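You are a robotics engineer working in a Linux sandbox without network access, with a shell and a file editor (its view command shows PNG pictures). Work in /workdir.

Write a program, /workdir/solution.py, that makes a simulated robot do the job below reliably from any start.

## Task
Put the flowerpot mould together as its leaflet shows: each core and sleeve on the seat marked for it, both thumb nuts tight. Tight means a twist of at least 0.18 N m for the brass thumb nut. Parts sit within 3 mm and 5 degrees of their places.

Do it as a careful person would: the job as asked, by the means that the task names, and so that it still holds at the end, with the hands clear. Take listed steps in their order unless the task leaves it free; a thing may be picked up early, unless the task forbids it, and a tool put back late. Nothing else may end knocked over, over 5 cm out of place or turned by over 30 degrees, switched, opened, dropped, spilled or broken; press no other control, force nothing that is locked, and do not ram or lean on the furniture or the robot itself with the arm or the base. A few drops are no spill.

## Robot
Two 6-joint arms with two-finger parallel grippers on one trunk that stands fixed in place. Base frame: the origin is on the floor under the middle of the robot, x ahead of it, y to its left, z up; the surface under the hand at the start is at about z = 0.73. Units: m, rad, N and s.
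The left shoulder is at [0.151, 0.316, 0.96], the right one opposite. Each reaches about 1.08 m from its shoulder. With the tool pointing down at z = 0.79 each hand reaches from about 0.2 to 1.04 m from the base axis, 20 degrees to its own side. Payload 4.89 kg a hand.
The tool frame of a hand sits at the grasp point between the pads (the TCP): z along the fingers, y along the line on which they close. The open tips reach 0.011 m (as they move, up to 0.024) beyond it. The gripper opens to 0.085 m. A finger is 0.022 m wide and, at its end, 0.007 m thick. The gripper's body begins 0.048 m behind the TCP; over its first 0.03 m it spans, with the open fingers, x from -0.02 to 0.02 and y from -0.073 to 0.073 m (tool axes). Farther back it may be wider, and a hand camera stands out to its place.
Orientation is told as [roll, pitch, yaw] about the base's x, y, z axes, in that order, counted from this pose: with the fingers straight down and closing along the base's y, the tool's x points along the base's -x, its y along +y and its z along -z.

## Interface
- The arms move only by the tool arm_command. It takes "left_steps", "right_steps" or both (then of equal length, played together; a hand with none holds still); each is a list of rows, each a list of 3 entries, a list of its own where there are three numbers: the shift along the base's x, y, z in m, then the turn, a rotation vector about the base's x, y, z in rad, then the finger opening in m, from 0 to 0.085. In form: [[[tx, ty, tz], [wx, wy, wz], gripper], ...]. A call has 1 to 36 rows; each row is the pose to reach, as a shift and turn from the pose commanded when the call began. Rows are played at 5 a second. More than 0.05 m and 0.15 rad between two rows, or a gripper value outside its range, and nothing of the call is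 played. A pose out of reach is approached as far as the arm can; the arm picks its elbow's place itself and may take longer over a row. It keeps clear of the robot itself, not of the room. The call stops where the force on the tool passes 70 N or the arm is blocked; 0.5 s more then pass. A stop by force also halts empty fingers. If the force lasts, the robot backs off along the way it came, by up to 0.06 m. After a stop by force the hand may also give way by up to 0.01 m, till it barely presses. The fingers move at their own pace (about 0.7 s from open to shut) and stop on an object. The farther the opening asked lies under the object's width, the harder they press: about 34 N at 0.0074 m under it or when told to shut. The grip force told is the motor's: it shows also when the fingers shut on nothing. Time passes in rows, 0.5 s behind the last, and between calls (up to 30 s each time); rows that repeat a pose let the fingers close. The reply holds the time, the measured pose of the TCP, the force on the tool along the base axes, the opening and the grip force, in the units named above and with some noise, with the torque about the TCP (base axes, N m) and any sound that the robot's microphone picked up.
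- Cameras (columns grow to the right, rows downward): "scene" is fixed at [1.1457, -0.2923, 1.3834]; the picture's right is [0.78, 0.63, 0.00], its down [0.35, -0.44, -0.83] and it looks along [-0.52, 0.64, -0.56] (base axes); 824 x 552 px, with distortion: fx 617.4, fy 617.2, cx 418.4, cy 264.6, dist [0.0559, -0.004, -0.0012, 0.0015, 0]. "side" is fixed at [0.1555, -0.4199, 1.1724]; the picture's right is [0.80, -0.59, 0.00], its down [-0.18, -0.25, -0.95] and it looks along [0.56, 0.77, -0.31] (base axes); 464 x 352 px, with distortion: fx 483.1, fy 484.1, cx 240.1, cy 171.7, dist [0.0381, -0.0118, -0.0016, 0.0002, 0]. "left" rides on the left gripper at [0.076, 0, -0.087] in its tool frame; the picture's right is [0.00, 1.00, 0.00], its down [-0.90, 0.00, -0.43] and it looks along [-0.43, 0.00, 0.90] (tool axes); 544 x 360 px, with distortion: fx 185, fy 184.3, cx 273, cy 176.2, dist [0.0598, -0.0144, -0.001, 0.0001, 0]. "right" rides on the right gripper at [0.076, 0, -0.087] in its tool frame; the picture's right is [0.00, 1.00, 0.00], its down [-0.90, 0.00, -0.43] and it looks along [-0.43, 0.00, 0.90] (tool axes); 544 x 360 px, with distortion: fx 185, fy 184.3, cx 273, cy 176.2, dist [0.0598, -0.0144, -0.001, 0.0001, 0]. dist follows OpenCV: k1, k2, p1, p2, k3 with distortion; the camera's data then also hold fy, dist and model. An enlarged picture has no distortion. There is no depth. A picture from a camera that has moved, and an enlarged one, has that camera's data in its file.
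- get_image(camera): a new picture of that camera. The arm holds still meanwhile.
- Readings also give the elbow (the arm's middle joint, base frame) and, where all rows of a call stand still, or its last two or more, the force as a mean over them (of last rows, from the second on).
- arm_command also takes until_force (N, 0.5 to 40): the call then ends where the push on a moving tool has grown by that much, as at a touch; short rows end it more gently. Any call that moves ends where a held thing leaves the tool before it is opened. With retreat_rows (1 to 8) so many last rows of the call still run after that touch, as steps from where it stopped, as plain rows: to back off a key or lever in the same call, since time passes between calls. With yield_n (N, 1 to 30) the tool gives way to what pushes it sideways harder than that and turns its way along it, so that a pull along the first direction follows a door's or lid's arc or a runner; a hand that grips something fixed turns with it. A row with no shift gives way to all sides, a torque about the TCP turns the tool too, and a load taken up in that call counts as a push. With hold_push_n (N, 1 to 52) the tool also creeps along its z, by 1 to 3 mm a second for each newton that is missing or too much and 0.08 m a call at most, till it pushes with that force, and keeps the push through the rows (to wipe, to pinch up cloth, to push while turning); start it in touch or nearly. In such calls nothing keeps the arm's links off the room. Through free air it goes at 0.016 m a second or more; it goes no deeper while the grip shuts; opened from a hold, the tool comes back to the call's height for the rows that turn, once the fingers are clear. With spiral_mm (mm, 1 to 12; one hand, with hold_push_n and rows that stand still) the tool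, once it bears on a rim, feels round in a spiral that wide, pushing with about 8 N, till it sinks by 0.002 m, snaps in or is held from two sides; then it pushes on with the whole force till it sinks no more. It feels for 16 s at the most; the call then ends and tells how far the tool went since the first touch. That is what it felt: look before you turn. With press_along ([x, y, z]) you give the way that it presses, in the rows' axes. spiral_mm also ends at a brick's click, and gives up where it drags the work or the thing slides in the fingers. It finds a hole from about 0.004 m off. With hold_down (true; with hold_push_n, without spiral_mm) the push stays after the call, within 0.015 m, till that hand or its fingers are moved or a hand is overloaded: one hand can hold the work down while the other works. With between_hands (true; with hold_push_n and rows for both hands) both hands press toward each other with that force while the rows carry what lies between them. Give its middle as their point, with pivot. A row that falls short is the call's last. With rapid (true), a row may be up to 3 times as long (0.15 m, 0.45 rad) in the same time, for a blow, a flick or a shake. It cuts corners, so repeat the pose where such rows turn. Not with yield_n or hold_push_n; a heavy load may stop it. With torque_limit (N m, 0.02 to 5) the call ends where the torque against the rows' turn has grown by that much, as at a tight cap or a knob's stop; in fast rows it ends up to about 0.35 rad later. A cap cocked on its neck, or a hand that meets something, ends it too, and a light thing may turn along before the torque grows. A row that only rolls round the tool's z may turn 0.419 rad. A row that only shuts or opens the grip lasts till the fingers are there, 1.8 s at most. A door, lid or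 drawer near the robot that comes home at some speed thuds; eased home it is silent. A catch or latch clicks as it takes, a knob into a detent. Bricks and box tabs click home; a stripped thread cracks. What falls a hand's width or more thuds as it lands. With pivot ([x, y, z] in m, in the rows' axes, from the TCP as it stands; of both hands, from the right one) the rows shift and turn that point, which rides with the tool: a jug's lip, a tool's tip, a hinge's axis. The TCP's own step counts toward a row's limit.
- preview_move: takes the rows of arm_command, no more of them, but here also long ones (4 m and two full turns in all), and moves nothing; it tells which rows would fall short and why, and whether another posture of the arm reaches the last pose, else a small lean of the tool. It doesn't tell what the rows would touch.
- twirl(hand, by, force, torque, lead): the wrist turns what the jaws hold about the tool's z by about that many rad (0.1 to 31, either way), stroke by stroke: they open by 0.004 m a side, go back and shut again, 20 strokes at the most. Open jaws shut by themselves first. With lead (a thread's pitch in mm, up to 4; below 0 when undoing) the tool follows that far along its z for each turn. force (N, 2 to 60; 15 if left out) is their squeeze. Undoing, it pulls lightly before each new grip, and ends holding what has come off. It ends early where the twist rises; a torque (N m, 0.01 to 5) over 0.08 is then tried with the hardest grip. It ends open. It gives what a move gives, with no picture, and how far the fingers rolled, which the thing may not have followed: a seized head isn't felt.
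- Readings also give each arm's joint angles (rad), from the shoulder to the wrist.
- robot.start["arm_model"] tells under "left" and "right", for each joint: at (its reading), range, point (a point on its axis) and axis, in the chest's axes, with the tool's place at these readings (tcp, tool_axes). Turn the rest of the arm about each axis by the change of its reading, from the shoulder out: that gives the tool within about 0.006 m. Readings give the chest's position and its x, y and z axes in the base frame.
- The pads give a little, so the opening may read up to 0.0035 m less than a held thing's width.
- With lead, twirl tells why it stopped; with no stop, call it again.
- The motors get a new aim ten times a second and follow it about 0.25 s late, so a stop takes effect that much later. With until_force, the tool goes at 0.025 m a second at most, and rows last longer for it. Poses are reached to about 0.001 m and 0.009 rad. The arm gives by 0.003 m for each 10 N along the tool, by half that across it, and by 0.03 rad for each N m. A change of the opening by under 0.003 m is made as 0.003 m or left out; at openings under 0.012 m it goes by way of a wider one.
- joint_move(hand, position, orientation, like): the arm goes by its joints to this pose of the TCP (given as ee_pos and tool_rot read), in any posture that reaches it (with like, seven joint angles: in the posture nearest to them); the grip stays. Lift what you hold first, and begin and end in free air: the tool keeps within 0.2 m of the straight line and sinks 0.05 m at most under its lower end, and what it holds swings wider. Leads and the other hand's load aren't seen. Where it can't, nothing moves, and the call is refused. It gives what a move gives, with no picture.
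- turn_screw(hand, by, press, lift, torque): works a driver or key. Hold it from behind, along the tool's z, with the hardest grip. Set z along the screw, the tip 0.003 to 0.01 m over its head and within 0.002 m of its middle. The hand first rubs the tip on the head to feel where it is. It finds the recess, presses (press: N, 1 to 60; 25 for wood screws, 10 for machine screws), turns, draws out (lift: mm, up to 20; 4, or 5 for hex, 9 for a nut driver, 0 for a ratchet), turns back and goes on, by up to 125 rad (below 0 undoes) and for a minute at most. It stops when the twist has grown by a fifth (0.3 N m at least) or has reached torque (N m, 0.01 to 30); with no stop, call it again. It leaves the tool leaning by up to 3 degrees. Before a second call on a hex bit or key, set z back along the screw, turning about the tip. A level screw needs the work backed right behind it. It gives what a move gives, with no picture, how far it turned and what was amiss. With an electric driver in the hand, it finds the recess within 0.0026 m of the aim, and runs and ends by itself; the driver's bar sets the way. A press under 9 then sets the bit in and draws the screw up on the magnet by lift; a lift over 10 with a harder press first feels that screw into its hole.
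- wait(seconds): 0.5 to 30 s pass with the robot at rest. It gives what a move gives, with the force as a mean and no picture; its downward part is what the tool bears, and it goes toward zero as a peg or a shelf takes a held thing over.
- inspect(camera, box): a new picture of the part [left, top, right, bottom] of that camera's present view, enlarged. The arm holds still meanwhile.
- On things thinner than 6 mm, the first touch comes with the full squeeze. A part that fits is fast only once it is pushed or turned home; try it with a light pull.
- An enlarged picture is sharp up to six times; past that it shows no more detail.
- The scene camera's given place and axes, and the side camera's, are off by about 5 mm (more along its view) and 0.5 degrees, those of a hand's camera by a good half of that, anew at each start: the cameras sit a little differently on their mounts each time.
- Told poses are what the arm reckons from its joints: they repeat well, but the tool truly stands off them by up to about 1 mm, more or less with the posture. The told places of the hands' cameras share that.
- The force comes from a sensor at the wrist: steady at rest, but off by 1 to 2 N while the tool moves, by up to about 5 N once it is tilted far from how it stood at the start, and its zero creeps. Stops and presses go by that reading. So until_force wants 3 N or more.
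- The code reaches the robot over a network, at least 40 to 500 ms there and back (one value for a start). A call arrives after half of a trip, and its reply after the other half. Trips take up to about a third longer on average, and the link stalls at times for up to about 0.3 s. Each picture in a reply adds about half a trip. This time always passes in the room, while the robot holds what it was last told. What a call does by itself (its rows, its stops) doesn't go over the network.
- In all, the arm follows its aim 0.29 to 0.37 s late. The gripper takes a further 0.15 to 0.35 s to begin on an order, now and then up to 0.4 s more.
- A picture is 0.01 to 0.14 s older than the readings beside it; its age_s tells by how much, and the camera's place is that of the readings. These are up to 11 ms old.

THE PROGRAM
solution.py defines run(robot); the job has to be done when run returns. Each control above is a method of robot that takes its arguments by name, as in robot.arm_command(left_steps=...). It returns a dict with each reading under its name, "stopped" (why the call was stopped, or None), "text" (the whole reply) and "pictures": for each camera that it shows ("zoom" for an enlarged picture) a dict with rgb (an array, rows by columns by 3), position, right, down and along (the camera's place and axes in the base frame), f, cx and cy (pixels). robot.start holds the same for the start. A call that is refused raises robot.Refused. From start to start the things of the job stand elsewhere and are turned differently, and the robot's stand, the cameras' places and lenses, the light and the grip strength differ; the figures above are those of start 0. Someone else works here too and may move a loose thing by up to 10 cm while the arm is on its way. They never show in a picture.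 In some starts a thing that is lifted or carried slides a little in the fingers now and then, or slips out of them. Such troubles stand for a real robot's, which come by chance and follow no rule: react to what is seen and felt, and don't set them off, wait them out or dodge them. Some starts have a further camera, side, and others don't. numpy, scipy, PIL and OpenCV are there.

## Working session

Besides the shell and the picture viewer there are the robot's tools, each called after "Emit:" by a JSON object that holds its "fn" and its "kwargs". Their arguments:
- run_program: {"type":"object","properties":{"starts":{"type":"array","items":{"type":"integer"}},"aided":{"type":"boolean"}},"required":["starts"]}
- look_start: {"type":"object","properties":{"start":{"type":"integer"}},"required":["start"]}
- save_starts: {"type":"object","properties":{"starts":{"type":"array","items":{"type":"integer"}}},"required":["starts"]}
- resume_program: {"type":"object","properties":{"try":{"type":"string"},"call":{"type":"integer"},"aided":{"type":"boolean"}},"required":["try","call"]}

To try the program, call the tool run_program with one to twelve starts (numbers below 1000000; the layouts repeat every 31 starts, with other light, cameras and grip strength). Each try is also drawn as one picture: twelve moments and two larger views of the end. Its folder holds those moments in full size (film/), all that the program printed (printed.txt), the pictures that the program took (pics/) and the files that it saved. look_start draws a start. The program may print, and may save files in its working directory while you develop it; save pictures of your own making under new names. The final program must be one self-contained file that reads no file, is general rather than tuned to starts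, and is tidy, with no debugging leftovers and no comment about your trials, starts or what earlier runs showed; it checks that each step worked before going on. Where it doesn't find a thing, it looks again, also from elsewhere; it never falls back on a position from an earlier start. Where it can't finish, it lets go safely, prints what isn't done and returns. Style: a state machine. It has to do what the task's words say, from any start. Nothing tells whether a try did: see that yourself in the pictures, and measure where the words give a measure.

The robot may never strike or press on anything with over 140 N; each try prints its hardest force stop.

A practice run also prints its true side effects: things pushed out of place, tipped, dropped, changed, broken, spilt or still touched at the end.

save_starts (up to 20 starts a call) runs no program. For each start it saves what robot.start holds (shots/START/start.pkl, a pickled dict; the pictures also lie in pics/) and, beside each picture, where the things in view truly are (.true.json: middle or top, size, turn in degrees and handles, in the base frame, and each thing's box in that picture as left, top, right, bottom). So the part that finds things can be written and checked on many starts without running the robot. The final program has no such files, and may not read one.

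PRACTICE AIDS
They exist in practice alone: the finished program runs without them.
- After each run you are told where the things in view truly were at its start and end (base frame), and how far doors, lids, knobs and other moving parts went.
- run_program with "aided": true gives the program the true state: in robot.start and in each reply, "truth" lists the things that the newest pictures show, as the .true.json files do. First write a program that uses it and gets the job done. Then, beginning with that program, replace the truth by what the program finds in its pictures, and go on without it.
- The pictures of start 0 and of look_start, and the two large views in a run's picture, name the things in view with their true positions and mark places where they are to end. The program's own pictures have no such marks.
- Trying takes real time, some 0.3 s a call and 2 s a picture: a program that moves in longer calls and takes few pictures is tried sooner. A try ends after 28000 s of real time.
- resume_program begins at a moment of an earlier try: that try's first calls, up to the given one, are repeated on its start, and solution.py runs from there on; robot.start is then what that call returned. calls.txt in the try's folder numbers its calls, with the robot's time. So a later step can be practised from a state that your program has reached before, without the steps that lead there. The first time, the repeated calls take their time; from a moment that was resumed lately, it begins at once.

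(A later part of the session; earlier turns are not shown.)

```bash
cd /workdir && cat src/70_hand.py src/80_job.py
```

```text
# ---------------------------------------------------------------- the hand

GIVE = 0.3 * MM                  # per newton along the tool
SQUEEZE = 0.008                  # asked opening under a part's width, for the full grip


class Trouble(Exception):
    """A move that did not go as planned."""


class Hand:
    """The left hand: its last readings, its moves and its camera."""

    def __init__(self, robot):
        self.robot = robot
        self.note(robot.start)
        self.aim = self.pose                 # what the arm is taken to be commanded to
        self.asked = WIDE_OPEN
        self.mount = np.zeros(6)
        self.middles = []                    # where held parts were seen along the line of closing
        self.first_picture, self.first_pose = robot.start["pictures"]["left"], self.pose

    @property
    def middle(self):
        return float(np.median(self.middles)) if self.middles else 0.0

    def note(self, reply):
        roll, lean, yaw = reply["left_tool_rot"]
        joints = reply["left_joint angles"]
        unwound = joints[-1] - joints[0]
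        self.pose = np.array([*reply["left_ee_pos"], roll, lean, unwound + wrap(yaw - unwound)])
        self.opening = reply["left_opening"]
        self.force = np.array(reply["left_ft_force"])
        self.stopped = reply["stopped"]

    def follow(self, poses, **options):
        """Plays poses; tells whether it got through without a stop."""
        for piece in np.array_split(poses, -(-len(poses) // 20)):
            turns = Rotation.from_matrix(tool_axes(piece) @ tool_axes(self.aim).T).as_rotvec()
            rows = [[shift.tolist(), spin.tolist(), self.asked]
                    for shift, spin in zip(piece[:, :3] - self.aim[:3], turns)]
            self.note(self.robot.arm_command(left_steps=rows + rows[-1:], **options))
            miss = self.pose - piece[-1]
            astray = self.stopped or np.abs(miss[:3]).max() > 1.5 * MM or np.abs(miss[3:]).max() > 0.012
            self.aim = self.pose if astray else piece[-1]
            if self.stopped:
                return False
        return True

    def go(self, goal, step=0.04, **options):
        return self.follow(poses_between(self.aim, goal, step, 0.14), **options)

    def move(self, goal, step=0.04):
        """A move through free air, which has to arrive."""
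        if np.abs(goal - self.aim).max() > 0.2 * MM and not self.go(goal, step):
            raise Trouble(self.stopped)
        if np.linalg.norm((self.pose - goal)[:3]) > 0.008:
            raise Trouble("the arm fell short")

    def settle(self, goal):
        """Goes to a pose and works off the joints' stickiness."""
        self.move(goal)
        for _ in range(4):
            miss = self.pose - goal
            if np.hypot(*miss[:2]) < 0.3 * MM:
                break
            self.aim = self.aim + miss * (0.6, 0.6, 0.0, 0.0, 0.0, 0.0)
            self.go(goal)

    def lower(self, goal, force, gently=()):
        """Goes down to a pose till something is touched, slowly near the heights `gently` over it."""
        heights = [self.aim[2] - goal[2]]
        while heights[-1] > 0:
            near = any(-2 * MM < heights[-1] - height < 6 * MM for height in gently)
            heights.append(max(heights[-1] - (1.2 * MM if near else 4 * MM), 0.0))
        return self.follow(np.array([raised(goal, height) for height in heights]), until_force=force)

    def set_opening(self, opening):
        self.asked = float(np.clip(opening, 0.0, WIDE_OPEN))
        self.follow(self.aim[None])

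    def look(self, points):
        """An enlarged picture that just holds the points."""
        first = self.first_picture
        carried = tool_axes(self.pose) @ tool_axes(self.first_pose).T
        camera = {key: carried @ first[key] for key in ("right", "down", "along")}
        camera["position"] = self.pose[:3] + carried @ (first["position"] - self.first_pose[:3])
        pixels = View({**first, **camera}, self.mount).project(points)
        low, high, size = pixels.min(0), pixels.max(0), np.array(first["rgb"].shape[1::-1])
        half = size / 2 * np.clip(np.max((high - low) / size), 1 / 6, 1)
        middle = np.clip((low + high) / 2, half, size - half)
        box = np.round(np.append(middle - half, middle + half)).astype(int).tolist()
        return View(self.robot.inspect(camera="left", box=box)["pictures"]["zoom"], self.mount)


# ---------------------------------------------------------------- the job

@dataclass(eq=False)
class Step:
    kind: Kind
    place: str
    seat: tuple              # in the plate's frame
    entry: float             # height over its seat at which the part meets its counterpart
    part: Part = None        # set once the part is seen to sit there
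    tries: int = 0


def leaflet_steps():
    sizes = ("small", "medium", "large")
    studs = (("left stud", STUD_Y), ("right stud", -STUD_Y))
    clamp = SPACER.height + BAR.height
    cores = [Step(sort, f"{size} seat", (0.0, y, 0.0), sort.peg) for sort, size, y in zip(CORES, sizes, SEATS)]
    return (cores[::-1]
            + [Step(sort, f"{size} seat", (0.0, y, 0.0), inner.height)
               for sort, inner, size, y in zip(SLEEVES, CORES, sizes, SEATS)]
            + [Step(SPACER, stud, (0.0, y, 0.0), STUD_HEIGHT) for stud, y in studs]
            + [Step(BAR, "studs", (0.0, 0.0, SPACER.height), STUD_HEIGHT - SPACER.height)]
            + [Step(NUT, stud, (0.0, y, clamp), STUD_HEIGHT - clamp) for stud, y in studs]
            + [Step(CUP, f"{size} sleeve's hole", (0.0, y, clamp), CUP.peg) for size, y in zip(sizes, SEATS)])


class State(Enum):
    PARK = auto()
    FIND_PLATE = auto()
    CALIBRATE = auto()
    SURVEY = auto()
    CHOOSE = auto()
    LOCATE = auto()
    GRASP = auto()
    SET_ASIDE = auto()
    CARRY = auto()
    INSERT = auto()
    TIGHTEN = auto()
    RELEASE = auto()
    CHECK = auto()
    RECOVER = auto()
    RETREAT = auto()
    DONE = auto()


RIGHT_PARK = np.array([0.45, -0.35, 1.08])
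OVERVIEWS = ((0.62, 0.33, 1.05, 0.0, 0.44, 0.0), (0.66, 0.25, 1.1, 0.0, 0.3, 0.0), (0.55, 0.35, 1.1, 0.0, 0.2, 0.0))
# Where the camera looks at the plate from: (sideways shift, distance, lean, yaw).
CALIBRATION_VIEWS = ((-0.15, 0.22, 0.25, 0.0), (0.05, 0.22, 0.25, 0.0), (0.0, 0.2, 0.55, -1.57),
                     (0.0, 0.19, 0.0, -1.57), (0.0, 0.2, -0.3, 0.0), (0.0, 0.19, 0.0, 1.57), (0.0, 0.22, 0.3, 2.5))
AREA_MIDDLE, AREA_HALF = (0.02, 0.0), 0.26
LOOSE_KINDS = SLEEVES + (SPACER, NUT)
HOVER = 0.06
THREAD_LEAD = 1.0            # mm
NUT_TORQUE = 0.26
MOST_TRIES = 5


class Assembly:
    """The state machine: each state is the method of its name and gives the next state."""

    def __init__(self, robot):
        self.robot = robot
        self.hand = Hand(robot)
        self.steps = leaflet_steps()
        self.plate = self.room = None
        self.step = self.part = self.grip = None

    def run(self):
        state = State.PARK
        while state is not State.DONE:
            try:
                state = getattr(self, state.name.lower())()
            except (Trouble, self.robot.Refused) as trouble:
                print(f"{state.name}: {trouble}")
                state = State.DONE if state is State.RETREAT else State.RECOVER

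    # ------------------------------------------------------------ helpers

    def loose(self, sort):
        seated = [step.part for step in self.steps]
        return [part for part in self.room.parts if part.kind is sort and part not in seated]

    def wanted(self, sort):
        return sum(step.kind is sort and step.part is None for step in self.steps)

    def seat(self):
        return self.room.point(*self.step.seat)

    def travel(self, goal):
        shape = hand_shape(self.hand.opening if self.grip else min(self.hand.asked, WIDE_OPEN))
        if self.grip:
            shape = np.vstack([shape, np.pad(part_points(self.grip), ((0, 0), (0, 1)))])
        route = None if goal is None else plan_route(self.room, self.hand.aim, goal, shape)
        if route is None:
            raise Trouble("no clear way")
        for corner in route:
            self.hand.move(corner)

    def look_round(self, centre, half):
        """A picture of the square round a point of the table, with the parts that stand in it."""
        return self.hand.look(np.array([centre + self.room.axes @ (x, y, z)
                                        for x in (-half, half) for y in (-half, half) for z in (0.0, SPACER.height)]))

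    def detect(self, view, centre, reach, kinds):
        """Enters the loose parts that a picture shows within `reach` of a point, and gives them."""
        room, found = self.room, []
        for sort in kinds:
            rack = {CUP: CUP_RACK}.get(sort, CORE_RACK) if sort.peg else TABLE
            if beside((*room.point(*rack[:2])[:2], room.yaw, *rack[2:]), centre) < 1.42 * reach:
                found += [part for part in find(view, sort, np.append(centre[:2], room.origin[2] + rack[-1]), reach)
                          if room.support(part.origin) is rack and room.distance(part.origin, floor=np.inf) > 0]
        fresh = []
        for part in sorted(found, key=lambda part: -part.support):
            rivals = [other for other in room.parts if overlap(part, other)]
            if all(other in self.loose(other.kind) and other not in fresh
                   and (other.kind is part.kind or other.support < part.support) for other in rivals):
                room.parts = [other for other in room.parts if other not in rivals] + [part]
                fresh.append(part)
        return fresh

    def scan(self, centre, choice):
        """Looks over a quarter of the work area."""
        room, half = self.room, AREA_HALF / 2
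        self.hand.set_opening(WIDE_OPEN)
        self.travel(plan_look(room, centre, 0.38, self.hand.aim, choice))
        if self.wanted(BAR):
            self.detect(self.look_round(centre, half + 0.06), centre, half + 0.01, [BAR])
        for x, y in ((-1, -1), (-1, 1), (1, 1), (1, -1)):
            tile = centre + room.axes @ (x * half / 2, y * half / 2, 0.0)
            kinds = [sort for sort in LOOSE_KINDS + CORES + (CUP,) if self.wanted(sort)]
            self.detect(self.look_round(tile, half / 2 + 0.015), tile, half / 2 + 0.005, kinds)

    def quarters(self):
        return [self.room.point(AREA_MIDDLE[0] + x * AREA_HALF / 2, AREA_MIDDLE[1] + y * AREA_HALF / 2, -PLATE_HEIGHT)
                for x, y in ((1, 1), (1, -1), (-1, -1), (-1, 1))]

    def measure_grip(self):
        """Sees how the part lies in the fingers now."""
        hand, sort = self.hand, self.grip.kind
        if abs(hand.opening - 2 * sort.radius + 1.5 * MM) > 3 * MM:
            raise Trouble(f"the {sort.name} is not in the hand")
        part = in_base(self.grip, hand.pose)
        points = part_points(part)
        view = hand.look(np.vstack([points + (8 * MM, 8 * MM, 0), points - (8 * MM, 8 * MM, 0)]))
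        stiffness = STANDING[:5] + (1.0,) if sort is BAR else STANDING
        part = refine(view, part, outline_of(part, view), (2.5, 1.5, 0.8, 0.5), stiffness)
        debug('grip', view, part, (in_tool(part, hand.pose).origin - self.grip.origin) * 1000)
        if part.support > 0.4:
            self.grip = in_tool(part, hand.pose)
            hand.middles.append(self.grip.origin[1])

    def setting_pose(self):
        return plan_setting(self.room, self.grip, self.seat(), self.room.yaw + np.pi / 2, self.hand.aim)

    def height_over_seat(self):
        return in_base(self.grip, self.hand.pose).origin[2] - self.seat()[2]

    def let_go(self):
        """Opens the fingers a little and draws them up; gives the part where it was left."""
        hand = self.hand
        part = in_base(self.grip, hand.pose)
        self.grip = None
        hand.set_opening(2 * part.kind.radius + RELEASE_PLAY)
        self.room.parts.append(part)
        hand.move(raised(hand.aim, HOVER), 0.02)
        return part

    # ------------------------------------------------------------ states

    def park(self):
        shift = RIGHT_PARK - self.robot.start["right_ee_pos"]
        count = int(np.linalg.norm(shift) / 0.045) + 1
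        self.robot.arm_command(right_steps=[[(shift * (k + 1) / count).tolist(), [0.0, 0.0, 0.0], WIDE_OPEN]
                                            for k in range(count)])
        return State.FIND_PLATE

    def find_plate(self):
        middle = np.array([0.59, 0.36, TABLE_GUESS + PLATE_HEIGHT])
        for pose in OVERVIEWS:
            self.hand.move(np.array(pose))
            view = self.hand.look(middle + np.array([(-0.2, -0.28, 0.0), (0.2, 0.28, 0.0)]))
            guess, score = match_plate(view, middle, 0.22, wrap(np.arange(60) * np.pi / 30), 3 * MM)
            if score > 0.6:
                self.plate, _ = measure_plate(view, guess)
                return State.CALIBRATE
        print("the base plate is not to be seen")
        return State.RETREAT

    def calibrate(self):
        room, views, poses = Room(self.plate), [], []
        for shift, distance, lean, yaw in CALIBRATION_VIEWS:
            self.hand.move(viewing_pose(room.point(0.0, shift), distance, lean, room.yaw + yaw, 0.2))
            view = self.hand.look(np.array([room.point(x, y) for x in (-0.045, 0.045) for y in (-0.105, 0.105)]))
            pose, support = measure_plate(view, self.plate)
            debug('plate', pose, support)
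            if support > 0.4:
                views.append(view)
                poses.append(pose)
        if len(views) < 4:
            raise Trouble("the base plate could not be measured")
        self.hand.mount, self.plate, miss = calibrate(views, poses)
        debug('calibrated', self.hand.mount * 1000, self.plate, miss)
        if miss > 1.0:
            raise Trouble("the views of the base plate disagree")
        self.room = Room(self.plate)
        return State.SURVEY

    def survey(self):
        room = self.room
        foot = room.point(0.27, 0.0, -PLATE_HEIGHT)
        for choice in range(3):
            self.travel(plan_look(room, room.point(0.14, 0.0, -PLATE_HEIGHT), 0.36, self.hand.aim, choice))
            line = measure_leaflet(self.look_round(foot, 0.13), room)
            debug('leaflet', line)
            if line:
                room.leaflet = line
                break
        for choice in range(2):
            for centre in self.quarters():
                if not choice or any(len(self.loose(step.kind)) < self.wanted(step.kind) for step in self.steps):
                    self.scan(centre, choice)
        debug('survey', [(p.kind.name, np.round(p.origin[:2] * 1000).tolist(), round(p.support, 2)) for p in room.parts])
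        return State.CHOOSE

    def choose(self):
        self.step = next((step for step in self.steps if step.part is None), None)
        if self.step is None or self.step.tries >= MOST_TRIES:
            return State.RETREAT
        self.step.tries += 1
        sort = self.step.kind
        last = self.part.origin if self.part and self.part.kind is sort else self.hand.pose
        for centre in sorted(self.quarters(), key=lambda centre: flat_distance(centre, last)):
            if not self.loose(sort):
                self.scan(centre, self.step.tries)
        if not self.loose(sort):
            return State.CHOOSE
        self.part = max(self.loose(sort), key=lambda part: part.support)
        return State.LOCATE

    def locate(self):
        """Looks at the chosen part and its neighbours, and wider if it has gone from there."""
        room, sort, centre = self.room, self.part.kind, self.part.origin
        kinds = [other for other in LOOSE_KINDS + CORES + (CUP, BAR) if self.wanted(other)]
        room.parts = [part for part in room.parts if part is not self.part]
        self.hand.set_opening(WIDE_OPEN)
        for choice, (reach, distance) in enumerate(((0.06, 0.22), (0.12, 0.34), (0.12, 0.3))):
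            self.travel(plan_look(room, centre, distance, self.hand.aim, choice // 2))
            view = self.look_round(centre, max(reach + 0.02, 0.11 * (sort is BAR)))
            found = [part for part in self.detect(view, centre, reach, kinds) if part.kind is sort]
            if found:
                self.part = min(found, key=lambda part: flat_distance(part.origin, centre))
                debug('located', view, self.part, (self.part.origin - centre) * 1000)
                return State.GRASP if flat_distance(self.part.origin, centre) < 0.02 else State.LOCATE
        return State.CHOOSE

    def follow_part(self, pose):
        """Looks at the part that is to be taken and gives the grasp pose shifted to where it is seen."""
        part = self.part
        view = self.look_round(part.origin, 0.1 if part.kind is BAR else part.kind.radius + 0.008)
        seen = confirm(view, part)
        debug('close', view, seen or part, (seen.origin - part.origin) * 1000 if seen else None)
        if seen is None:
            raise Trouble(f"the {part.kind.name} is not where it was")
        shift = np.append(seen.origin - part.origin, (0.0, 0.0, wrap(seen.yaw - part.yaw)))
        part.origin, part.axes = seen.origin, seen.axes
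        return pose + shift

    def grasp(self):
        hand, room, part = self.hand, self.room, self.part
        plan = plan_grasp(room, part, self.seat(), hand.aim)
        if plan is None:
            raise Trouble(f"no room to take the {part.kind.name}")
        pose, hand.asked = plan
        pose[:3] -= hand.middle * tool_axes(pose)[:, 1]
        debug('plan', pose, hand.asked)
        self.travel(raised(pose, HOVER))
        pose = self.follow_part(pose)
        hand.move(raised(pose, part.kind.height + 0.012 - part.kind.tips))
        if not hand.lower(pose, 6.0, [0.0]) and hand.pose[2] - pose[2] > 1.5 * MM:
            raise Trouble("the fingers met something")
        hand.settle(self.follow_part(pose))
        hand.set_opening(2 * part.kind.radius - SQUEEZE)
        debug('gripped', hand.opening, hand.force)
        if abs(hand.opening - 2 * part.kind.radius + 1.5 * MM) > 3 * MM:
            raise Trouble(f"the {part.kind.name} is not in the hand")
        self.grip = in_tool(part, hand.pose)
        self.grip.origin[1] = hand.middle
        room.parts.remove(part)
        hand.move(raised(hand.aim, part.kind.peg + 0.02), 0.01)
        return State.CARRY if fits_seat(self.grip) and self.setting_pose()[1] < 3.0 + 9 * bool(part.kind.peg) else State.SET_ASIDE

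    def set_aside(self):
        """Stands the part on a free spot, from where it can be taken in a better grip."""
        hand = self.hand
        pose = plan_parking(self.room, self.grip, hand.aim)
        if pose is None:
            raise Trouble("no free spot")
        self.travel(raised(pose, 0.025))
        hand.lower(raised(pose, -3 * MM), 3.0, [3 * MM])
        debug('aside', (hand.pose - pose) * 1000, hand.force)
        self.part = self.let_go()
        self.part.origin[2] = self.room.table
        return State.LOCATE

    def carry(self):
        self.travel(raised(self.setting_pose()[0], self.step.entry + 0.02))
        self.measure_grip()
        return State.INSERT

    def insert(self):
        hand, step = self.hand, self.step
        pose, _ = self.setting_pose()
        hand.settle(raised(pose, step.entry + 4 * MM))
        debug('over', (hand.pose - pose) * 1000, hand.force)
        hand.lower(raised(pose, -3 * MM), 5.0, [3 * MM, step.entry + 3 * MM])
        debug('lowered', (hand.pose - pose) * 1000, hand.force, bool(hand.stopped))
        if step.kind is NUT:
            return State.TIGHTEN
        if self.height_over_seat() > 1.5 * MM:
            reply = self.robot.arm_command(left_steps=[[[0.0] * 3, [0.0] * 3, hand.asked]] * 3, hold_push_n=10,
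                                           spiral_mm=3, press_along=[0.0, 0.0, -1.0])
            hand.note(reply)
            hand.aim = hand.pose
            debug('spiral', (hand.pose - pose) * 1000, hand.force)
        return State.RELEASE

    def tighten(self):
        hand = self.hand
        for _ in range(4):
            reply = self.robot.twirl(hand="left", by=31, force=20, torque=NUT_TORQUE, lead=THREAD_LEAD)
            hand.note(reply)
            hand.aim = hand.pose
            debug('twirl', self.height_over_seat() * 1000, reply['fingers rolled'], reply['strokes'], (hand.pose[:3] - self.seat())[:2] * 1000)
            if hand.stopped:
                break
        if self.step.seat[1] > 0:
            hand.set_opening(0.0)
            out, start = [], hand.pose[5]
            for _ in range(14):
                rows = [[[0.0] * 3, [0.0, 0.0, -0.012], 0.0]] * 2
                reply = self.robot.arm_command(left_steps=rows)
                hand.note(reply)
                out.append((round(start - hand.pose[5], 3), reply['left_ft_torque'][2]))
                if abs(reply['left_ft_torque'][2]) > 0.36:
                    break
            debug('twist', [(float(a), b) for a, b in out])
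            hand.aim = hand.pose
        return State.RELEASE

    def release(self):
        self.part = self.let_go()
        return State.CHECK

    def check(self):
        sort, seat = self.step.kind, self.seat()
        view = self.look_round(seat, 0.1 if sort is BAR else sort.radius + 0.012)
        self.part.origin, self.part.axes = seat, rot_z(self.room.yaw + np.pi / 2)
        seen = confirm(view, self.part)
        debug('check', view, seen or self.part, (seen.origin - seat) * 1000 if seen else None)
        self.step.part = self.part
        return State.CHOOSE

    def recover(self):
        hand = self.hand
        if self.step is None or self.step.tries >= MOST_TRIES:
            return State.RETREAT
        self.step.tries += 1
        if self.grip:
            hand.set_opening(hand.asked)
            debug('lost?', hand.opening, hand.pose, in_base(self.grip, hand.pose).origin[2] - self.room.table)
            if abs(hand.opening - 2 * self.part.kind.radius + 1.5 * MM) < 3 * MM:
                hand.move(raised(hand.aim, 0.02))
                return State.CARRY
            self.part = in_base(self.grip, hand.pose)
            self.part.origin[2] = self.room.table
            self.room.parts.append(self.part)
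            self.grip = None
        hand.set_opening(2 * self.part.kind.radius + RELEASE_PLAY)
        hand.move(raised(hand.aim, HOVER), 0.02)
        return State.LOCATE

    def retreat(self):
        self.hand.move(raised(self.hand.aim, 0.1))
        for step in self.steps:
            if step.part is None:
                print(f"not done: {step.kind.name} on the {step.place}")
        return State.DONE


def run(robot):
    Assembly(robot).run()
```

```bash
cd /workdir && cat dev/build.sh dev/tail.py dev/lib.py dev/t6.py dev/tr.py; ls runs
```

```text
#!/bin/bash
# build.sh [run-dir call STATE]
cd /workdir; cat src/*.py dev/tail.py > solution.py
if [ -n "$1" ]; then python3 - "$@" <<'PY'
import sys,pickle,base64
S=pickle.load(open(f'runs/{sys.argv[1]}/states.pkl','rb')); k=(int(sys.argv[2]),sys.argv[3])
open('solution.py','a').write(f"\n_RESUME = ({k[0]}, {k[1]!r}, {base64.b64encode(S[k])!r})\n")
PY
fi
python3 -c "import solution" && wc -l solution.py


# ================================================================ development only
import pickle as _pickle, traceback as _traceback, builtins as _builtins, io as _io, base64 as _base64
np.set_printoptions(suppress=True, linewidth=250, precision=1)
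_LOG, _SHOTS, _NOW, _STATES = [], [], [0.0, 0], {}
_KINDS = {k.name: k for k in CORES + SLEEVES + (SPACER, NUT, CUP, BAR)}
_RESUME = None

def _log(text):
    _LOG.append(f"{_NOW[0]:.0f} #{_NOW[1]} {text}")

def print(*a):
    _log("** " + " ".join(map(str, a)))
    if not str(a[0]).startswith('not done'): _builtins.print(*[str(x)[:400] for x in a])

def _draw(view, part, name):
    im = np.clip(255 * (view.rgb / 255) ** 0.8, 0, 255).astype(np.uint8)[:, :, ::-1].copy()
    for u, v in view.project(moved(outline_of(part, view), part.axes, part.origin)[:, :3]):
        if abs(u) < 2000 and abs(v) < 2000: cv2.circle(im, (int(u * 16), int(v * 16)), 16, (255, 0, 255), -1, cv2.LINE_AA, 4)
    cv2.imwrite(name, im)

def debug(tag, *a):
    a = list(a)
    if a and isinstance(a[0], View):
        view, part = a[:2]
        name = f"d{_NOW[1]:03d}_{tag}.jpg"
        _draw(view, part, name)
        _SHOTS.append((_NOW[1], tag, view.mount, part.kind.name, part.origin.copy(), part.axes.copy()))
        a = [f"s{part.support:.2f}"] + a[2:]
    _log(f"{tag} " + " ".join(np.array2string(x, precision=3 if tag in ('plan', 'plate', 'calibrated') else 1) if isinstance(x, np.ndarray) else f"{x:.4g}" if isinstance(x, float) else str(x) for x in a))

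_vinit = View.__init__
def _init(self, picture, mount=None):
    _vinit(self, picture, mount); self.mount = mount
View.__init__ = _init

class _Recorder:
    def __init__(s, robot):
        s.robot = robot; s.start = robot.start; s.Refused = robot.Refused; s.log = [('start', {}, robot.start)]
    def __getattr__(s, name):
        def call(**kw):
            r = getattr(s.robot, name)(**kw)
            s.log.append((name, kw, r)); _NOW[0] = r.get('time_s', _NOW[0]); _NOW[1] += 1
            if r.get('stopped') and 'changed by as much' not in r['stopped']: _log(f"stopped: {r['stopped'].split('; the commanded')[0]}")
            odd = [l for l in r.get('text', '').split('\n') if 'sound' in l or 'heard' in l]
            if odd: _log(' | '.join(odd))
            return r
        return call

class _P(_pickle.Pickler):
    def persistent_id(s, o):
        if isinstance(o, Kind): return ('k', o.name)
        if isinstance(o, _Recorder): return ('r',)
        if isinstance(o, type) and o.__name__ in ('Part', 'Step', 'Room'): return ('c', o.__name__)

def _freeze(job):
    f = _io.BytesIO()
    _P(f).dump(({k: v for k, v in job.__dict__.items() if k != 'hand' and not callable(v) or k == 'robot'},
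                {k: v for k, v in job.hand.__dict__.items() if not k.startswith('first')}))
    return f.getvalue()

def _thaw(job, data, rec):
    class U(_pickle.Unpickler):
        def persistent_load(s, p): return _KINDS[p[1]] if p[0] == 'k' else globals()[p[1]] if p[0] == 'c' else rec
    a, b = U(_io.BytesIO(data)).load()
    job.__dict__.update(a); job.hand.__dict__.update(b)

def run(robot):
    if _RESUME:
        r = robot.get_image(camera='left'); robot.start = {**robot.start, **r}
    rec = _Recorder(robot)
    job = Assembly(rec)
    if _RESUME:
        _thaw(job, _base64.b64decode(_RESUME[2]), rec); _NOW[1] = _RESUME[0] + 1
        job.park = lambda: State[_RESUME[1]]
    for st in State:
        if hasattr(job, st.name.lower()):
            def wrapped(f=getattr(job, st.name.lower()), st=st):
                if st.name in ('CHOOSE', 'RECOVER', 'RETREAT', 'SET_ASIDE', 'TIGHTEN'): _log(f"> {st.name}")
                if st.name == 'LOCATE': _log(f"> LOCATE {job.part.kind.name}")
                _STATES[(_NOW[1], st.name)] = _freeze(job)
                return f()
            setattr(job, st.name.lower(), wrapped)
    try:
        job.run()
    except Exception:
        print(_traceback.format_exc()[-400:]); _log(_traceback.format_exc())
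    _builtins.print('left:', sum(s.part is None for s in job.steps))
    open('log.txt', 'w').write('\n'.join(_LOG) + '\n')
    _pickle.dump(rec.log, open('rec.pkl', 'wb')); _pickle.dump(_SHOTS, open('shots.pkl', 'wb')); _pickle.dump(_STATES, open('states.pkl', 'wb'))
import glob,pickle,time,sys,os
exec(''.join(open(f).read() for f in sorted(glob.glob('/workdir/src/[1-7]*.py'))))
np.set_printoptions(suppress=True,linewidth=200,precision=1)
KINDS={k.name:k for k in CORES+SLEEVES+(SPACER,NUT,CUP,BAR)}
NM={'small brass core':CORES[0],'medium brass core':CORES[1],'large brass core':CORES[2],'yellow mould sleeve':SLEEVES[0],'red mould sleeve':SLEEVES[1],'blue mould sleeve':SLEEVES[2],'white pouring cup':CUP,'black clamp bar':BAR,'steel spacer':SPACER,'brass thumb nut':NUT}
def rec(d): return pickle.load(open(f'/workdir/runs/{d}/rec.pkl','rb'))
def shots(d): return pickle.load(open(f'/workdir/runs/{d}/shots.pkl','rb'))
def pose_at(log,i):
    while 'left_ee_pos' not in log[i][2]: i-=1
    return np.r_[log[i][2]['left_ee_pos'],log[i][2]['left_tool_rot']]
def draw(view,parts,text='',peg=True):
    im=np.clip(255*(view.rgb/255)**0.7,0,255).astype(np.uint8)[:,:,::-1].copy()
    for part in parts:
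        for u,v in view.project(moved(outline_of(part,view,peg),part.axes,part.origin)[:,:3]):
            if abs(u)<2000 and abs(v)<2000: cv2.circle(im,(int(u*16),int(v*16)),16,(255,0,255),-1,cv2.LINE_AA,4)
    cv2.putText(im,text,(4,20),0,0.6,(0,255,255),2)
    return im
def sheet(ims,cols=4,w=400,name='/workdir/dev/m.png'):
    ims=[cv2.resize(i,(w,w*i.shape[0]//i.shape[1]),interpolation=cv2.INTER_AREA) for i in ims]
    while len(ims)%cols: ims.append(0*ims[0])
    cv2.imwrite(name,np.vstack([np.hstack(ims[j:j+cols]) for j in range(0,len(ims),cols)]))
import glob,pickle,time,sys
from geo import truth,kit
exec(''.join(open(f).read() for f in sorted(glob.glob('/workdir/src/[123456]*.py'))))
np.set_printoptions(suppress=True,linewidth=150,precision=3)
NM={'small brass core':CORES[0],'medium brass core':CORES[1],'large brass core':CORES[2],'yellow mould sleeve':SLEEVES[0],'red mould sleeve':SLEEVES[1],'blue mould sleeve':SLEEVES[2],'white pouring cup':CUP,'black clamp bar':BAR,'steel spacer':SPACER,'brass thumb nut':NUT}
STEPS=[(c,(0,y,0)) for c,y in zip(CORES,SEATS)]+[(c,(0,y,0)) for c,y in zip(SLEEVES,SEATS)]+[(SPACER,(0,y,0)) for y in (STUD_Y,-STUD_Y)]+[(BAR,(0,0,0.034))]+[(NUT,(0,y,0.044)) for y in (STUD_Y,-STUD_Y)]+[(CUP,(0,y,0.044)) for y in SEATS]
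for i in (map(int,sys.argv[1:]) if sys.argv[1:] else range(31)):
    k=kit(i); room=Room(np.array([k[0]+0.02,k[1]-0.145,0.744,0]))
    for t in truth(i):
        if t['name'] in NM:
            s=NM[t['name']]; room.parts.append(Part(s,np.r_[t['centre'][:2],0.743 if s.peg else 0.73],rot_z(np.radians(t['yaw']) if s is BAR else 0)))
    room.leaflet=(max(0.235,max(room.local(part_points(p))[:,0].max() for p in room.parts)+0.012),0)
    loose=list(room.parts); now=np.array([0.6,0.3,0.9,0,0,0]); out=[]; t0=time.time()
    for s,seat in STEPS:
        p=next(p for p in loose if p.kind is s); seat=room.point(*seat)
        look=plan_look(room,p.origin,0.22,now)
        if look is None: out.append(f'{s.name} NOLOOK')
        elif plan_route(room,now,look,hand_shape(WIDE_OPEN)) is None: out.append(f'{s.name} NOROUTE look')
        g=plan_grasp(room,p,seat,look if look is not None else now)
        loose.remove(p)
        if g is None: out.append(f'{s.name} NONE {room.local(p.origin)}'); room.parts.remove(p); continue
        pose,op=g; gap=room.clearance(pose[None],hand_shape(op),without=p,floor=p.origin[2])[0]
        if plan_route(room,look,raised(pose,0.06),hand_shape(op)) is None: out.append(f'{s.name} NOROUTE hover {look} {pose} {room.clearance(np.array([raised(pose,h) for h in (0,0.03,0.06,0.1,0.2)]),hand_shape(op),floor=9)}')
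        room.parts.remove(p)
        grip=in_tool(p,pose); sp,c=plan_setting(room,grip,seat,np.pi/2,pose)
        re=not fits_seat(grip) or c>3
        if re: sp=plan_parking(room,grip,pose)
        sh=np.vstack([hand_shape(2*s.radius),np.c_[part_points(grip),np.zeros(len(part_points(grip)))]])
        if sp is None: out.append('NOPARK')
        elif plan_route(room,pose,raised(sp,0.03),sh) is None: out.append(f'{s.name} NOROUTE carry')
        if (abs(pose[4])>0.01 and not s.peg) or abs(pose[4])>0.25 or gap<0.006 or re or c>0.8: out.append(f'{s.name[:8]} l{pose[4]:.2f} y{pose[5]:.1f} g{gap*1000:.0f} c{c:.1f}'+(' RE' if re else '')+(f' o{grip.origin@grip.axes[:,0]:.3f}' if s is BAR else ''))
        now=raised(sp,0.06) if sp is not None else now
        room.parts.append(Part(s,seat,rot_z(np.pi/2)))
    print(i,round(time.time()-t0),'; '.join(out),flush=True)
import json,glob
for i in range(31):
    th={}
    for c in ('scene','side','left','right'):
        for t in json.load(open(f'/workdir/shots/{i}/pics/000_{c}.true.json'))['things']:
            th[(t['name'],tuple(t['centre']))]=t
    out=[]
    ab={'small brass core':'cS','medium brass core':'cM','large brass core':'cL','yellow mould sleeve':'Y','red mould sleeve':'R','blue mould sleeve':'B','white pouring cup':'cup','black clamp bar':'bar','steel spacer':'sp','brass thumb nut':'nut'}
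    for (n,c),t in sorted(th.items()):
        if n in ab: out.append(f"{ab[n]}({c[0]*1000:.0f},{c[1]*1000:.0f}"+(f",y{t['yaw']:.0f}" if ab[n] in('bar','cS') else '')+(f",z{t['foot_top_z'][0]}" if ab[n]=='bar' else '')+(f",T{t['tilt']}" if t['tilt'] else '')+")")
    print(i,' '.join(out))
002_start1
004_start1
005_start1
006_start1
007_start0
007_start10
007_start2
007_start3
007_start5
007_start9
008_start4
009_start16
009_start4
010_start4
011_start0
011_start1
011_start19
011_start22
011_start25
011_start29
011_start3
011_start5
```

```bash
cd /workdir && for s in 0 1 3 5 19 22 25 29; do echo "== $s"; grep -n -B4 -A6 "left the tool" runs/011_start$s/log.txt | cut -c1-200 | head -40; done
```

```text
== 0
93-383 #253 plan [0.643 0.07  0.765 0.    0.    1.571] 0.032
94-386 #255 close s0.97 [-0.2  0.2 -0. ]
95-390 #258 close s1.00 [-0.  -0.2 -0. ]
96-399 #263 gripped 0.0148 [-0.2  0.   0. ]
97:402 #265 stopped: stopped in row 3 (left hand): the held thing left the tool
98:402 #265 ** CARRY: stopped in row 3 (left hand): the held thing left the tool; the commanded pose is now the measured one
99-402 #265 > RECOVER
100-403 #266 lost? 0.0065 [ 0.6  0.1  0.8 -0.   0.   1.6] 0.0845
101-406 #268 > LOCATE spacer
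102-416 #275 > CHOOSE
103-451 #305 > CHOOSE
104-478 #334 > CHOOSE
== 1
== 3
== 5
== 19
14-74 #51 plan [ 0.48   0.502  0.769  0.     0.18  -2.355] 0.042
15-78 #53 close s0.93 [-0.1 -0.2  0. ]
16-83 #56 close s0.78 [-0.5  0.   0. ]
17-92 #62 gripped 0.026 [-0.5 -0.8  0.4]
18:104 #66 stopped: stopped in row 15 (left hand): the held thing left the tool
19:104 #66 ** CARRY: stopped in row 15 (left hand): the held thing left the tool; the commanded pose is now the measured one
20-104 #66 > RECOVER
21-105 #67 lost? 0.018 [0.5 0.3 0.9 0.  0.2 1.6] 0.103
22-109 #69 > LOCATE large core
23-120 #76 > CHOOSE
24-165 #107 > CHOOSE
25-205 #136 > CHOOSE
== 22
14-67 #53 plan [ 0.579  0.447  0.771  0.     0.34  -2.095] 0.042
15-70 #55 close s0.95 [-0.1  0.3  0. ]
16-75 #58 close s0.93 [0.4 0.4 0. ]
17-83 #64 gripped 0.0256 [-0.1 -0.1  0.2]
18:86 #66 stopped: stopped in row 3 (left hand): the held thing left the tool
19:86 #66 ** CARRY: stopped in row 3 (left hand): the held thing left the tool; the commanded pose is now the measured one
20-86 #66 > RECOVER
21-87 #67 lost? 0.0179 [ 0.6  0.4  0.9 -0.   0.3 -2.1] 0.103
22-90 #69 > LOCATE large core
23-110 #80 > CHOOSE
24-153 #113 > CHOOSE
25-184 #142 > CHOOSE
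== 25
69-273 #180 plan [0.738 0.422 0.765 0.    0.    2.619] 0.054
70-276 #182 close s0.93 [-0.1 -0.3 -0. ]
71-280 #185 close s0.93 [ 0.1  0.  -0. ]
72-288 #190 gripped 0.0367 [ 0.1 -0.1 -0.1]
73:292 #193 stopped: stopped in row 6 (left hand): the held thing left the tool
74:292 #193 ** CARRY: stopped in row 6 (left hand): the held thing left the tool; the commanded pose is now the measured one
75-292 #193 > RECOVER
76-294 #194 lost? 0.0301 [ 0.7  0.4  0.9  0.  -0.   2. ] 0.0892
77-297 #196 > LOCATE blue sleeve
78-307 #203 > CHOOSE
79-344 #233 > CHOOSE
80-370 #261 > CHOOSE
== 29
36-148 #104 plan [ 0.533  0.449  0.77   0.    -0.26   1.311] 0.034
37-158 #109 close s0.95 [0.1 0.2 0. ]
38-163 #112 close s0.95 [-0.3  0.1  0. ]
39-166 #114 gripped 0.0176 [-0.1  1.   0.6]
40:168 #115 stopped: stopped in row 4 (left hand): the held thing left the tool
41:168 #115 ** GRASP: stopped in row 4 (left hand): the held thing left the tool; the commanded pose is now the measured one
42-168 #115 > RECOVER
43-169 #116 lost? 0.0097 [ 0.5  0.4  0.8 -0.  -0.3  1.3] 0.0414
44-172 #118 > LOCATE small core
45-183 #124 located s0.95 [ 0.3 -0.5 13. ]
46-183 #124 plan [ 0.532  0.448  0.77   0.    -0.26   1.311] 0.034
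47-194 #129 close s0.95 [0.2 0.7 0. ]
```

```bash
cd /workdir && ls runs/011_start0 runs/011_start0/film; cat runs/011_start3/log.txt | cut -c1-170 | sed -n 1,200p
```

```text
runs/011_start0:
calls.txt
d051_located.jpg
d053_close.jpg
d056_close.jpg
d068_grip.jpg
d077_check.jpg
d081_located.jpg
d087_close.jpg
d090_close.jpg
d103_grip.jpg
d113_check.jpg
d117_located.jpg
d123_close.jpg
d126_close.jpg
d137_grip.jpg
d146_check.jpg
d149_located.jpg
d151_close.jpg
d154_close.jpg
d163_grip.jpg
d172_check.jpg
d175_located.jpg
d177_close.jpg
d180_close.jpg
d191_grip.jpg
d200_check.jpg
d203_located.jpg
d207_close.jpg
d210_close.jpg
d222_grip.jpg
d228_check.jpg
d231_located.jpg
d233_close.jpg
d236_close.jpg
d244_grip.jpg
d250_check.jpg
d253_located.jpg
d255_close.jpg
d258_close.jpg
film
film.png
log.txt
pics
printed.txt
rec.pkl
shots.pkl
solution.py
states.pkl

runs/011_start0/film:
00_0s.png
01_25s.png
02_46s.png
03_78s.png
04_102s.png
05_131s.png
06_165s.png
07_207s.png
08_258s.png
09_341s.png
10_423s.png
11_509s.png
8 #5 plate [ 0.598  0.352  0.747 -0.006] 0.9964
10 #7 plate [ 0.597  0.352  0.748 -0.006] 0.9964
14 #9 plate [ 0.594  0.354  0.748 -0.004] 0.9857
16 #11 plate [ 0.594  0.356  0.748 -0.007] 0.9893
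20 #13 plate [ 0.595  0.352  0.747 -0.007] 0.9464
24 #15 plate [ 0.6    0.354  0.748 -0.007] 0.9571
27 #17 plate [ 0.599  0.358  0.748 -0.006] 0.9821
27 #17 calibrated [ 2.321 -0.51   3.566 -0.295 -5.198  5.211] [0.597 0.355 0.744 0.   ] 0.2225
29 #19 leaflet (np.float64(0.2720000000000001), np.float64(-0.01999999999999974))
48 #47 survey [('spacer', [699.0, 421.0], 0.96), ('spacer', [636.0, 422.0], 0.85), ('small core', [632.0, 500.0], 0.95), ('medium core', [687.0, 500.0], 0.95), ('thumb nu
48 #47 > CHOOSE
48 #47 > LOCATE large core
58 #51 located s0.78 [ 0.4 -0.6  0. ]
58 #51 plan [ 0.579  0.498  0.771  0.     0.34  -0.785] 0.042
62 #53 close s1.00 [ 0.1 -0.2  0. ]
66 #56 close s1.00 [-0.   0.3  0. ]
74 #62 gripped 0.026 [0.6 0.1 0. ]
83 #67 grip s0.84 [-0.2  1.2 -0.1]
89 #72 over [-0.4 -0.4 12.7  4.   0.  -2.1] [0.1 0.1 0.2]
92 #73 lowered [ 0.2  0.  -0.   4.   0.  -2.1] [-0.9  1.1  1.9] True
95 #76 check s0.82 [-0.2 -0.1  0. ]
95 #76 > CHOOSE
95 #76 > LOCATE medium core
104 #80 located s0.97 [-0.1 -0.2  0. ]
104 #80 plan [ 0.687  0.497  0.771  0.     0.34  -1.047] 0.038
108 #82 close s1.00 [0.1 0.1 0. ]
112 #85 close s0.95 [0.1 0.1 0. ]
117 #89 gripped 0.0216 [3.5 1.1 1.5]
129 #96 grip s0.81 [ 0.2 -0.   0.1]
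130 #97 over [-0.1 -0.2 12.9 -5.  -3.  -0.1] [0.1 0.5 0.4]
133 #98 lowered [ 0.1 -0.3  1.1 -5.  -3.  -0.1] [-0.1  0.2  1.8] True
137 #101 check s0.95 [ 0.  -0.1  0. ]
137 #101 > CHOOSE
137 #101 > LOCATE small core
146 #105 located s0.93 [-0.1  0.1  0. ]
146 #105 plan [ 0.633  0.499  0.771  0.    -0.26   1.047] 0.034
156 #110 close s0.97 [-0.1 -0.3  0. ]
160 #113 close s0.95 [-0.2 -0.2  0. ]
167 #119 gripped 0.0176 [-0.1 -0.4 -1. ]
174 #125 grip s0.88 [ 0.1 -0.  -0. ]
180 #130 over [ 0.1  0.3 13.1 -2.  -0.   2.7] [ 0.5 -0.2 -0.7]
184 #131 lowered [-0.4 -0.6  0.2 -2.  -0.   2.7] [ 0.6  0.3 -0.1] True
187 #134 check s0.80 [-0.   0.3  0. ]
187 #134 > CHOOSE
187 #134 > LOCATE yellow sleeve
191 #137 located s0.90 [-0.3 -0.2  0. ]
191 #137 plan [0.688 0.356 0.766 0.    0.    1.571] 0.046
194 #139 close s0.97 [ 0.2 -0.   0. ]
198 #142 close s0.97 [-0.1 -0.   0. ]
205 #147 gripped 0.0296 [0.9 0.3 0.9]
209 #151 grip s0.94 [ 0.1 -0.3 -0. ]
211 #152 over [-0.2  0.  22.1  3.   4.  -3.3] [-0.3  0.3 -0.2]
214 #153 lowered [ 0.1 -0.3  0.1  2.   3.  -3.3] [-0.7  0.   1. ] True
218 #156 check s0.96 [-0.  -0.7 -0. ]
218 #156 > CHOOSE
218 #156 > LOCATE red sleeve
226 #160 located s0.97 [ 0.  -0.1  0. ]
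226 #160 plan [ 0.766  0.494  0.768  0.     0.26  -1.571] 0.05
228 #162 close s1.00 [ 0.1 -0.2 -0. ]
233 #165 close s1.00 [-0.2  0.3 -0. ]
238 #169 gripped 0.0335 [ 0.1  0.9 -0.9]
249 #175 grip s0.95 [0.3 0.2 0.1]
255 #180 over [ 0.6 -0.1 25.7  0.  -2.   3.9] [-0.4  0.2  1.4]
259 #181 lowered [ 0.   0.4 -0.4  0.  -2.   3.9] [ 0.1 -0.1  1.5] True
262 #184 check s0.99 [ 0.2 -0.2 -0. ]
262 #184 > CHOOSE
262 #184 > LOCATE blue sleeve
266 #187 located s0.88 [-0.2 -0.2 -0. ]
266 #187 plan [0.759 0.167 0.765 0.    0.    0.524] 0.054
270 #189 close s1.00 [ 0.1  0.1 -0. ]
274 #192 close s0.96 [-0.3 -0.5 -0. ]
280 #196 gripped 0.0369 [ 0.3 -0.1  0.1]
286 #201 grip s0.88 [-0.8  0.1 -0. ]
292 #206 over [ 0.7 -0.6 29.1  2.   3.   0.9] [-0.8  0.6 -0.3]
296 #207 lowered [ 0.4 -0.   0.   2.   3.   0.9] [-0.6 -0.3  0.4] True
300 #210 check s0.99 [ 0.4 -0.1 -0. ]
300 #210 > CHOOSE
300 #210 > LOCATE spacer
305 #213 located s0.90 [ 0.2 -0.   0. ]
305 #213 plan [0.699 0.42  0.768 0.    0.1   0.   ] 0.032
308 #215 close s1.00 [-0.2 -0.  -0. ]
312 #218 close s1.00 [ 0.2  0.1 -0. ]
314 #219 gripped 0.0149 [-0.7  0.1  0.9]
320 #223 grip s0.82 [0.1 0.  0. ]
326 #228 over [-0.   0.4 54.4 -1.  -5.  -3.3] [-0.1 -0.6  0.2]
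332 #230 lowered [-0.1  0.3  0.2 -1.  -5.  -3.3] [0.6 0.1 1.6] True
336 #233 check s0.84 [-0.   0.4  0. ]
336 #233 > CHOOSE
336 #233 > LOCATE spacer
340 #236 located s0.96 [-0.3  0.   0. ]
340 #236 plan [0.636 0.421 0.769 0.    0.26  0.   ] 0.032
344 #238 close s0.99 [ 0.4  0.2 -0. ]
348 #241 close s0.94 [-0.3 -0.  -0. ]
355 #247 gripped 0.0156 [-0.3 -0.1  1.6]
362 #251 grip s0.79 [-1.  -0.  -0.3]
363 #252 over [ 0.2  0.2 54.3 -1.   1.  -0.1] [-1.1 -1.   0. ]
366 #253 lowered [-0.  -0.1 42.1 -1.   1.   0.9] [-0.4  0.5  0.7] True
373 #254 stopped: stopped in row 3 (left hand): it sank and bears again, or is held from two sides
373 #254 spiral [  0.1   0.   -0.1 -12.    5.   -4.1] [-0.5 -0.3  2.5]
376 #257 check s0.88 [-0.  0. -0.]
376 #257 > CHOOSE
376 #257 > LOCATE clamp bar
380 #260 located s0.85 [-0.5 -0.2 -0. ]
380 #260 plan [0.445 0.288 0.755 0.    0.    0.491] 0.052
384 #262 close s0.86 [-0.3  0.  -0. ]
388 #265 close s0.91 [ 0.1 -0.4 -0. ]
396 #271 gripped 0.036 [-0.7 -0.6 -0.1]
401 #275 grip s0.83 [-0.8 -0.   0. ]
402 #276 over [-0.1 -0.2 20.2 -1.  -2.  -3.8] [-0.8 -0.6 -1.7]
405 #277 lowered [  0.   -0.3   6.7  -1.  -10.   -3.8] [ 0.3 -0.7 -2.2] True
414 #278 stopped: stopped in row 3 (left hand): it sank and bears again, or is held from two sides
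414 #278 spiral [ 0.5 -0.4 -0.1 11.  23.   0.2] [-1.6  0.2  0.7]
417 #281 check s0.87 [ 0.2 -0.5 -0. ]
417 #281 > CHOOSE
417 #281 > LOCATE thumb nut
426 #285 located s0.94 [ 0.1 -0.1  0. ]
426 #285 plan [ 0.777  0.568  0.761  0.     0.6   -1.571] 0.042
428 #287 close s0.94 [ 0.1 -0.1  0. ]
432 #290 close s0.93 [-0.2 -0.   0. ]
440 #296 gripped 0.0256 [ 0.4 -0.4 -1.9]
442 #297 > SET_ASIDE
447 #299 aside [-0.1  0.3  0.2 -0.  -0.   3.5] [ 0.5  0.6 -1.6]
450 #301 > LOCATE thumb nut
454 #304 located s0.97 [-2.1  0.3  0. ]
454 #304 plan [ 0.774  0.436  0.759  0.     0.    -1.571] 0.042
456 #306 close s0.91 [-0.  -0.3  0. ]
460 #309 close s1.00 [0.2 0.4 0. ]
466 #313 gripped 0.0256 [-1.2 -0.4 -0.6]
475 #318 grip s0.90 [ 0.2 -0.2 -0. ]
478 #321 over [ 0.2 -0.1 10.2 -0.  -1.  -2.1] [-0.4  0.4 -0.2]
480 #322 lowered [ 0.  -0.3  6.3 -0.  -1.  -2.1] [-0.2 -0.4  1.2] True
480 #322 > TIGHTEN
548 #323 twirl 4.205 19.72 7 [1.1 0.3]
613 #324 twirl 3.23 15.71 6 [0.8 0.5]
637 #325 stopped: the twist at the wrist rose to the torque asked for
637 #325 twirl 2.914 1.379 3 [0.6 0.2]
643 #330 twist [(0.003, 0.19), (0.017, 0.34), (0.028, 0.29), (0.036, 0.37)]
646 #333 check s0.91 [ 0.2 -0.1  0. ]
646 #333 > CHOOSE
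646 #333 > LOCATE thumb nut
651 #336 located s0.96 [ 0.3 -0.6  0. ]
651 #336 plan [ 0.604  0.572  0.761  0.     0.6   -1.571] 0.042
653 #338 close s0.93 [0.2 0.1 0. ]
657 #341 close s0.94 [-0.1 -0.2  0. ]
665 #347 gripped 0.0256 [-1.1 -0.4 -0.9]
667 #348 > SET_ASIDE
674 #352 aside [ 0.5  0.7 -0.2 -2.  -1.  -2.5] [-1.1 -0.4 -1.4]
677 #354 > LOCATE thumb nut
681 #357 located s0.93 [-1.8  0.8  0. ]
681 #357 plan [ 0.495  0.436  0.759  0.     0.    -1.571] 0.042
683 #359 close s1.00 [ 0.2 -0.3 -0. ]
687 #362 close s1.00 [-0.2  0.4 -0. ]
694 #367 gripped 0.0256 [-1.   0.2 -0.2]
704 #372 grip s0.85 [0.4 0.3 0. ]
705 #373 over [ 0.  -0.1 10.3  4.   1.  -4.1] [-0.4  0.  -1.1]
707 #374 lowered [-0.4 -0.4  6.4  4.   1.  -4.1] [-1.3 -0.2  0.2] True
707 #374 > TIGHTEN
774 #375 twirl 2.472 19.9 7 [1.9 0.4]
838 #376 twirl 1.268 15.71 6 [ 1.4 -0.1]
863 #377 stopped: the twist at the wrist rose to the torque asked for
863 #377 twirl 1.502 1.379 3 [ 1.3 -0.1]
866 #380 check s0.82 [ 0.1 -0.1  0. ]
866 #380 > CHOOSE
866 #380 > LOCATE pouring cup
870 #383 located s1.00 [ 0.  -0.1  0. ]
870 #383 plan [ 0.576  0.205  0.771  0.     0.    -1.571] 0.034
872 #385 close s0.99 [ 0.3 -0.1  0. ]
876 #388 close s0.99 [-0.3  0.1 -0. ]
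884 #394 gripped 0.018 [0.8 0.4 1. ]
895 #400 grip s0.79 [ 0.2 -0.2 -0. ]
896 #401 over [-0.1 -0.3 13.   2.  -2.  -5.1] [-0.4  0.2 -0.1]
898 #402 lowered [ 0.7 -0.6  6.9  2.  -2.  -5.1] [-0.5  0.5  0.6] True
902 #403 stopped: stopped in row 3 (left hand): it sank and bears again, or is held from two sides
902 #403 spiral [ 0.6 -0.4 -0.7  0.  -4.  -5.1] [-1.   0.2  0.9]
906 #406 check s0.91 [ 0.2 -0.1  0. ]
906 #406 > CHOOSE
906 #406 > LOCATE pouring cup
910 #409 located s1.00 [ 0.2 -0.3  0. ]
910 #409 plan [0.634 0.205 0.771 0.    0.    1.571] 0.034
912 #411 close s0.96 [-0.2  0.2  0. ]
916 #414 close s0.90 [0. 0. 0.]
920 #417 gripped 0.018 [-1.1 -0.4 -0.2]
925 #422 grip s0.82 [-0.1  0.1 -0. ]
931 #427 over [ 0.6 -0.7 13.1 -0.   0.  -2.1] [-1.5  0.5 -0.3]
933 #428 lowered [ 0.4 -0.5  7.7 -0.   0.  -2.1] [-1.4 -0.3  0.6] True
938 #429 stopped: stopped in row 3 (left hand): it sank and bears again, or is held from two sides
938 #429 spiral [-0.  -0.9 -0.1 -2.  -6.  -2.1] [-0.7  0.4  1.6]
941 #432 check s0.90 [-0.2 -0.5  0. ]
941 #432 > CHOOSE
941 #432 > LOCATE pouring cup
945 #435 located s1.00 [-0.2  0.3  0. ]
945 #435 plan [0.688 0.205 0.771 0.    0.    1.571] 0.034
947 #437 close s1.00 [-0.3  0.1  0. ]
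951 #440 close s0.88 [ 0.4 -0.4  0. ]
958 #446 gripped 0.018 [-1.2  0.3 -0.4]
965 #452 grip s0.82 [-0.  -0.1  0. ]
967 #453 over [ 0.1  0.1 13.3 -0.   0.  -0.1] [-1.5 -0.5 -1. ]
969 #454 lowered [ 0.  -0.   7.5 -0.   0.  -0.1] [-0.6 -0.1 -0.1] True
976 #455 stopped: stopped in row 3 (left hand): it sank and bears again, or is held from two sides
976 #455 spiral [  0.6  -0.9   0.3   5.  -14.    8.9] [-1.7 -0.4 -0.2]
```

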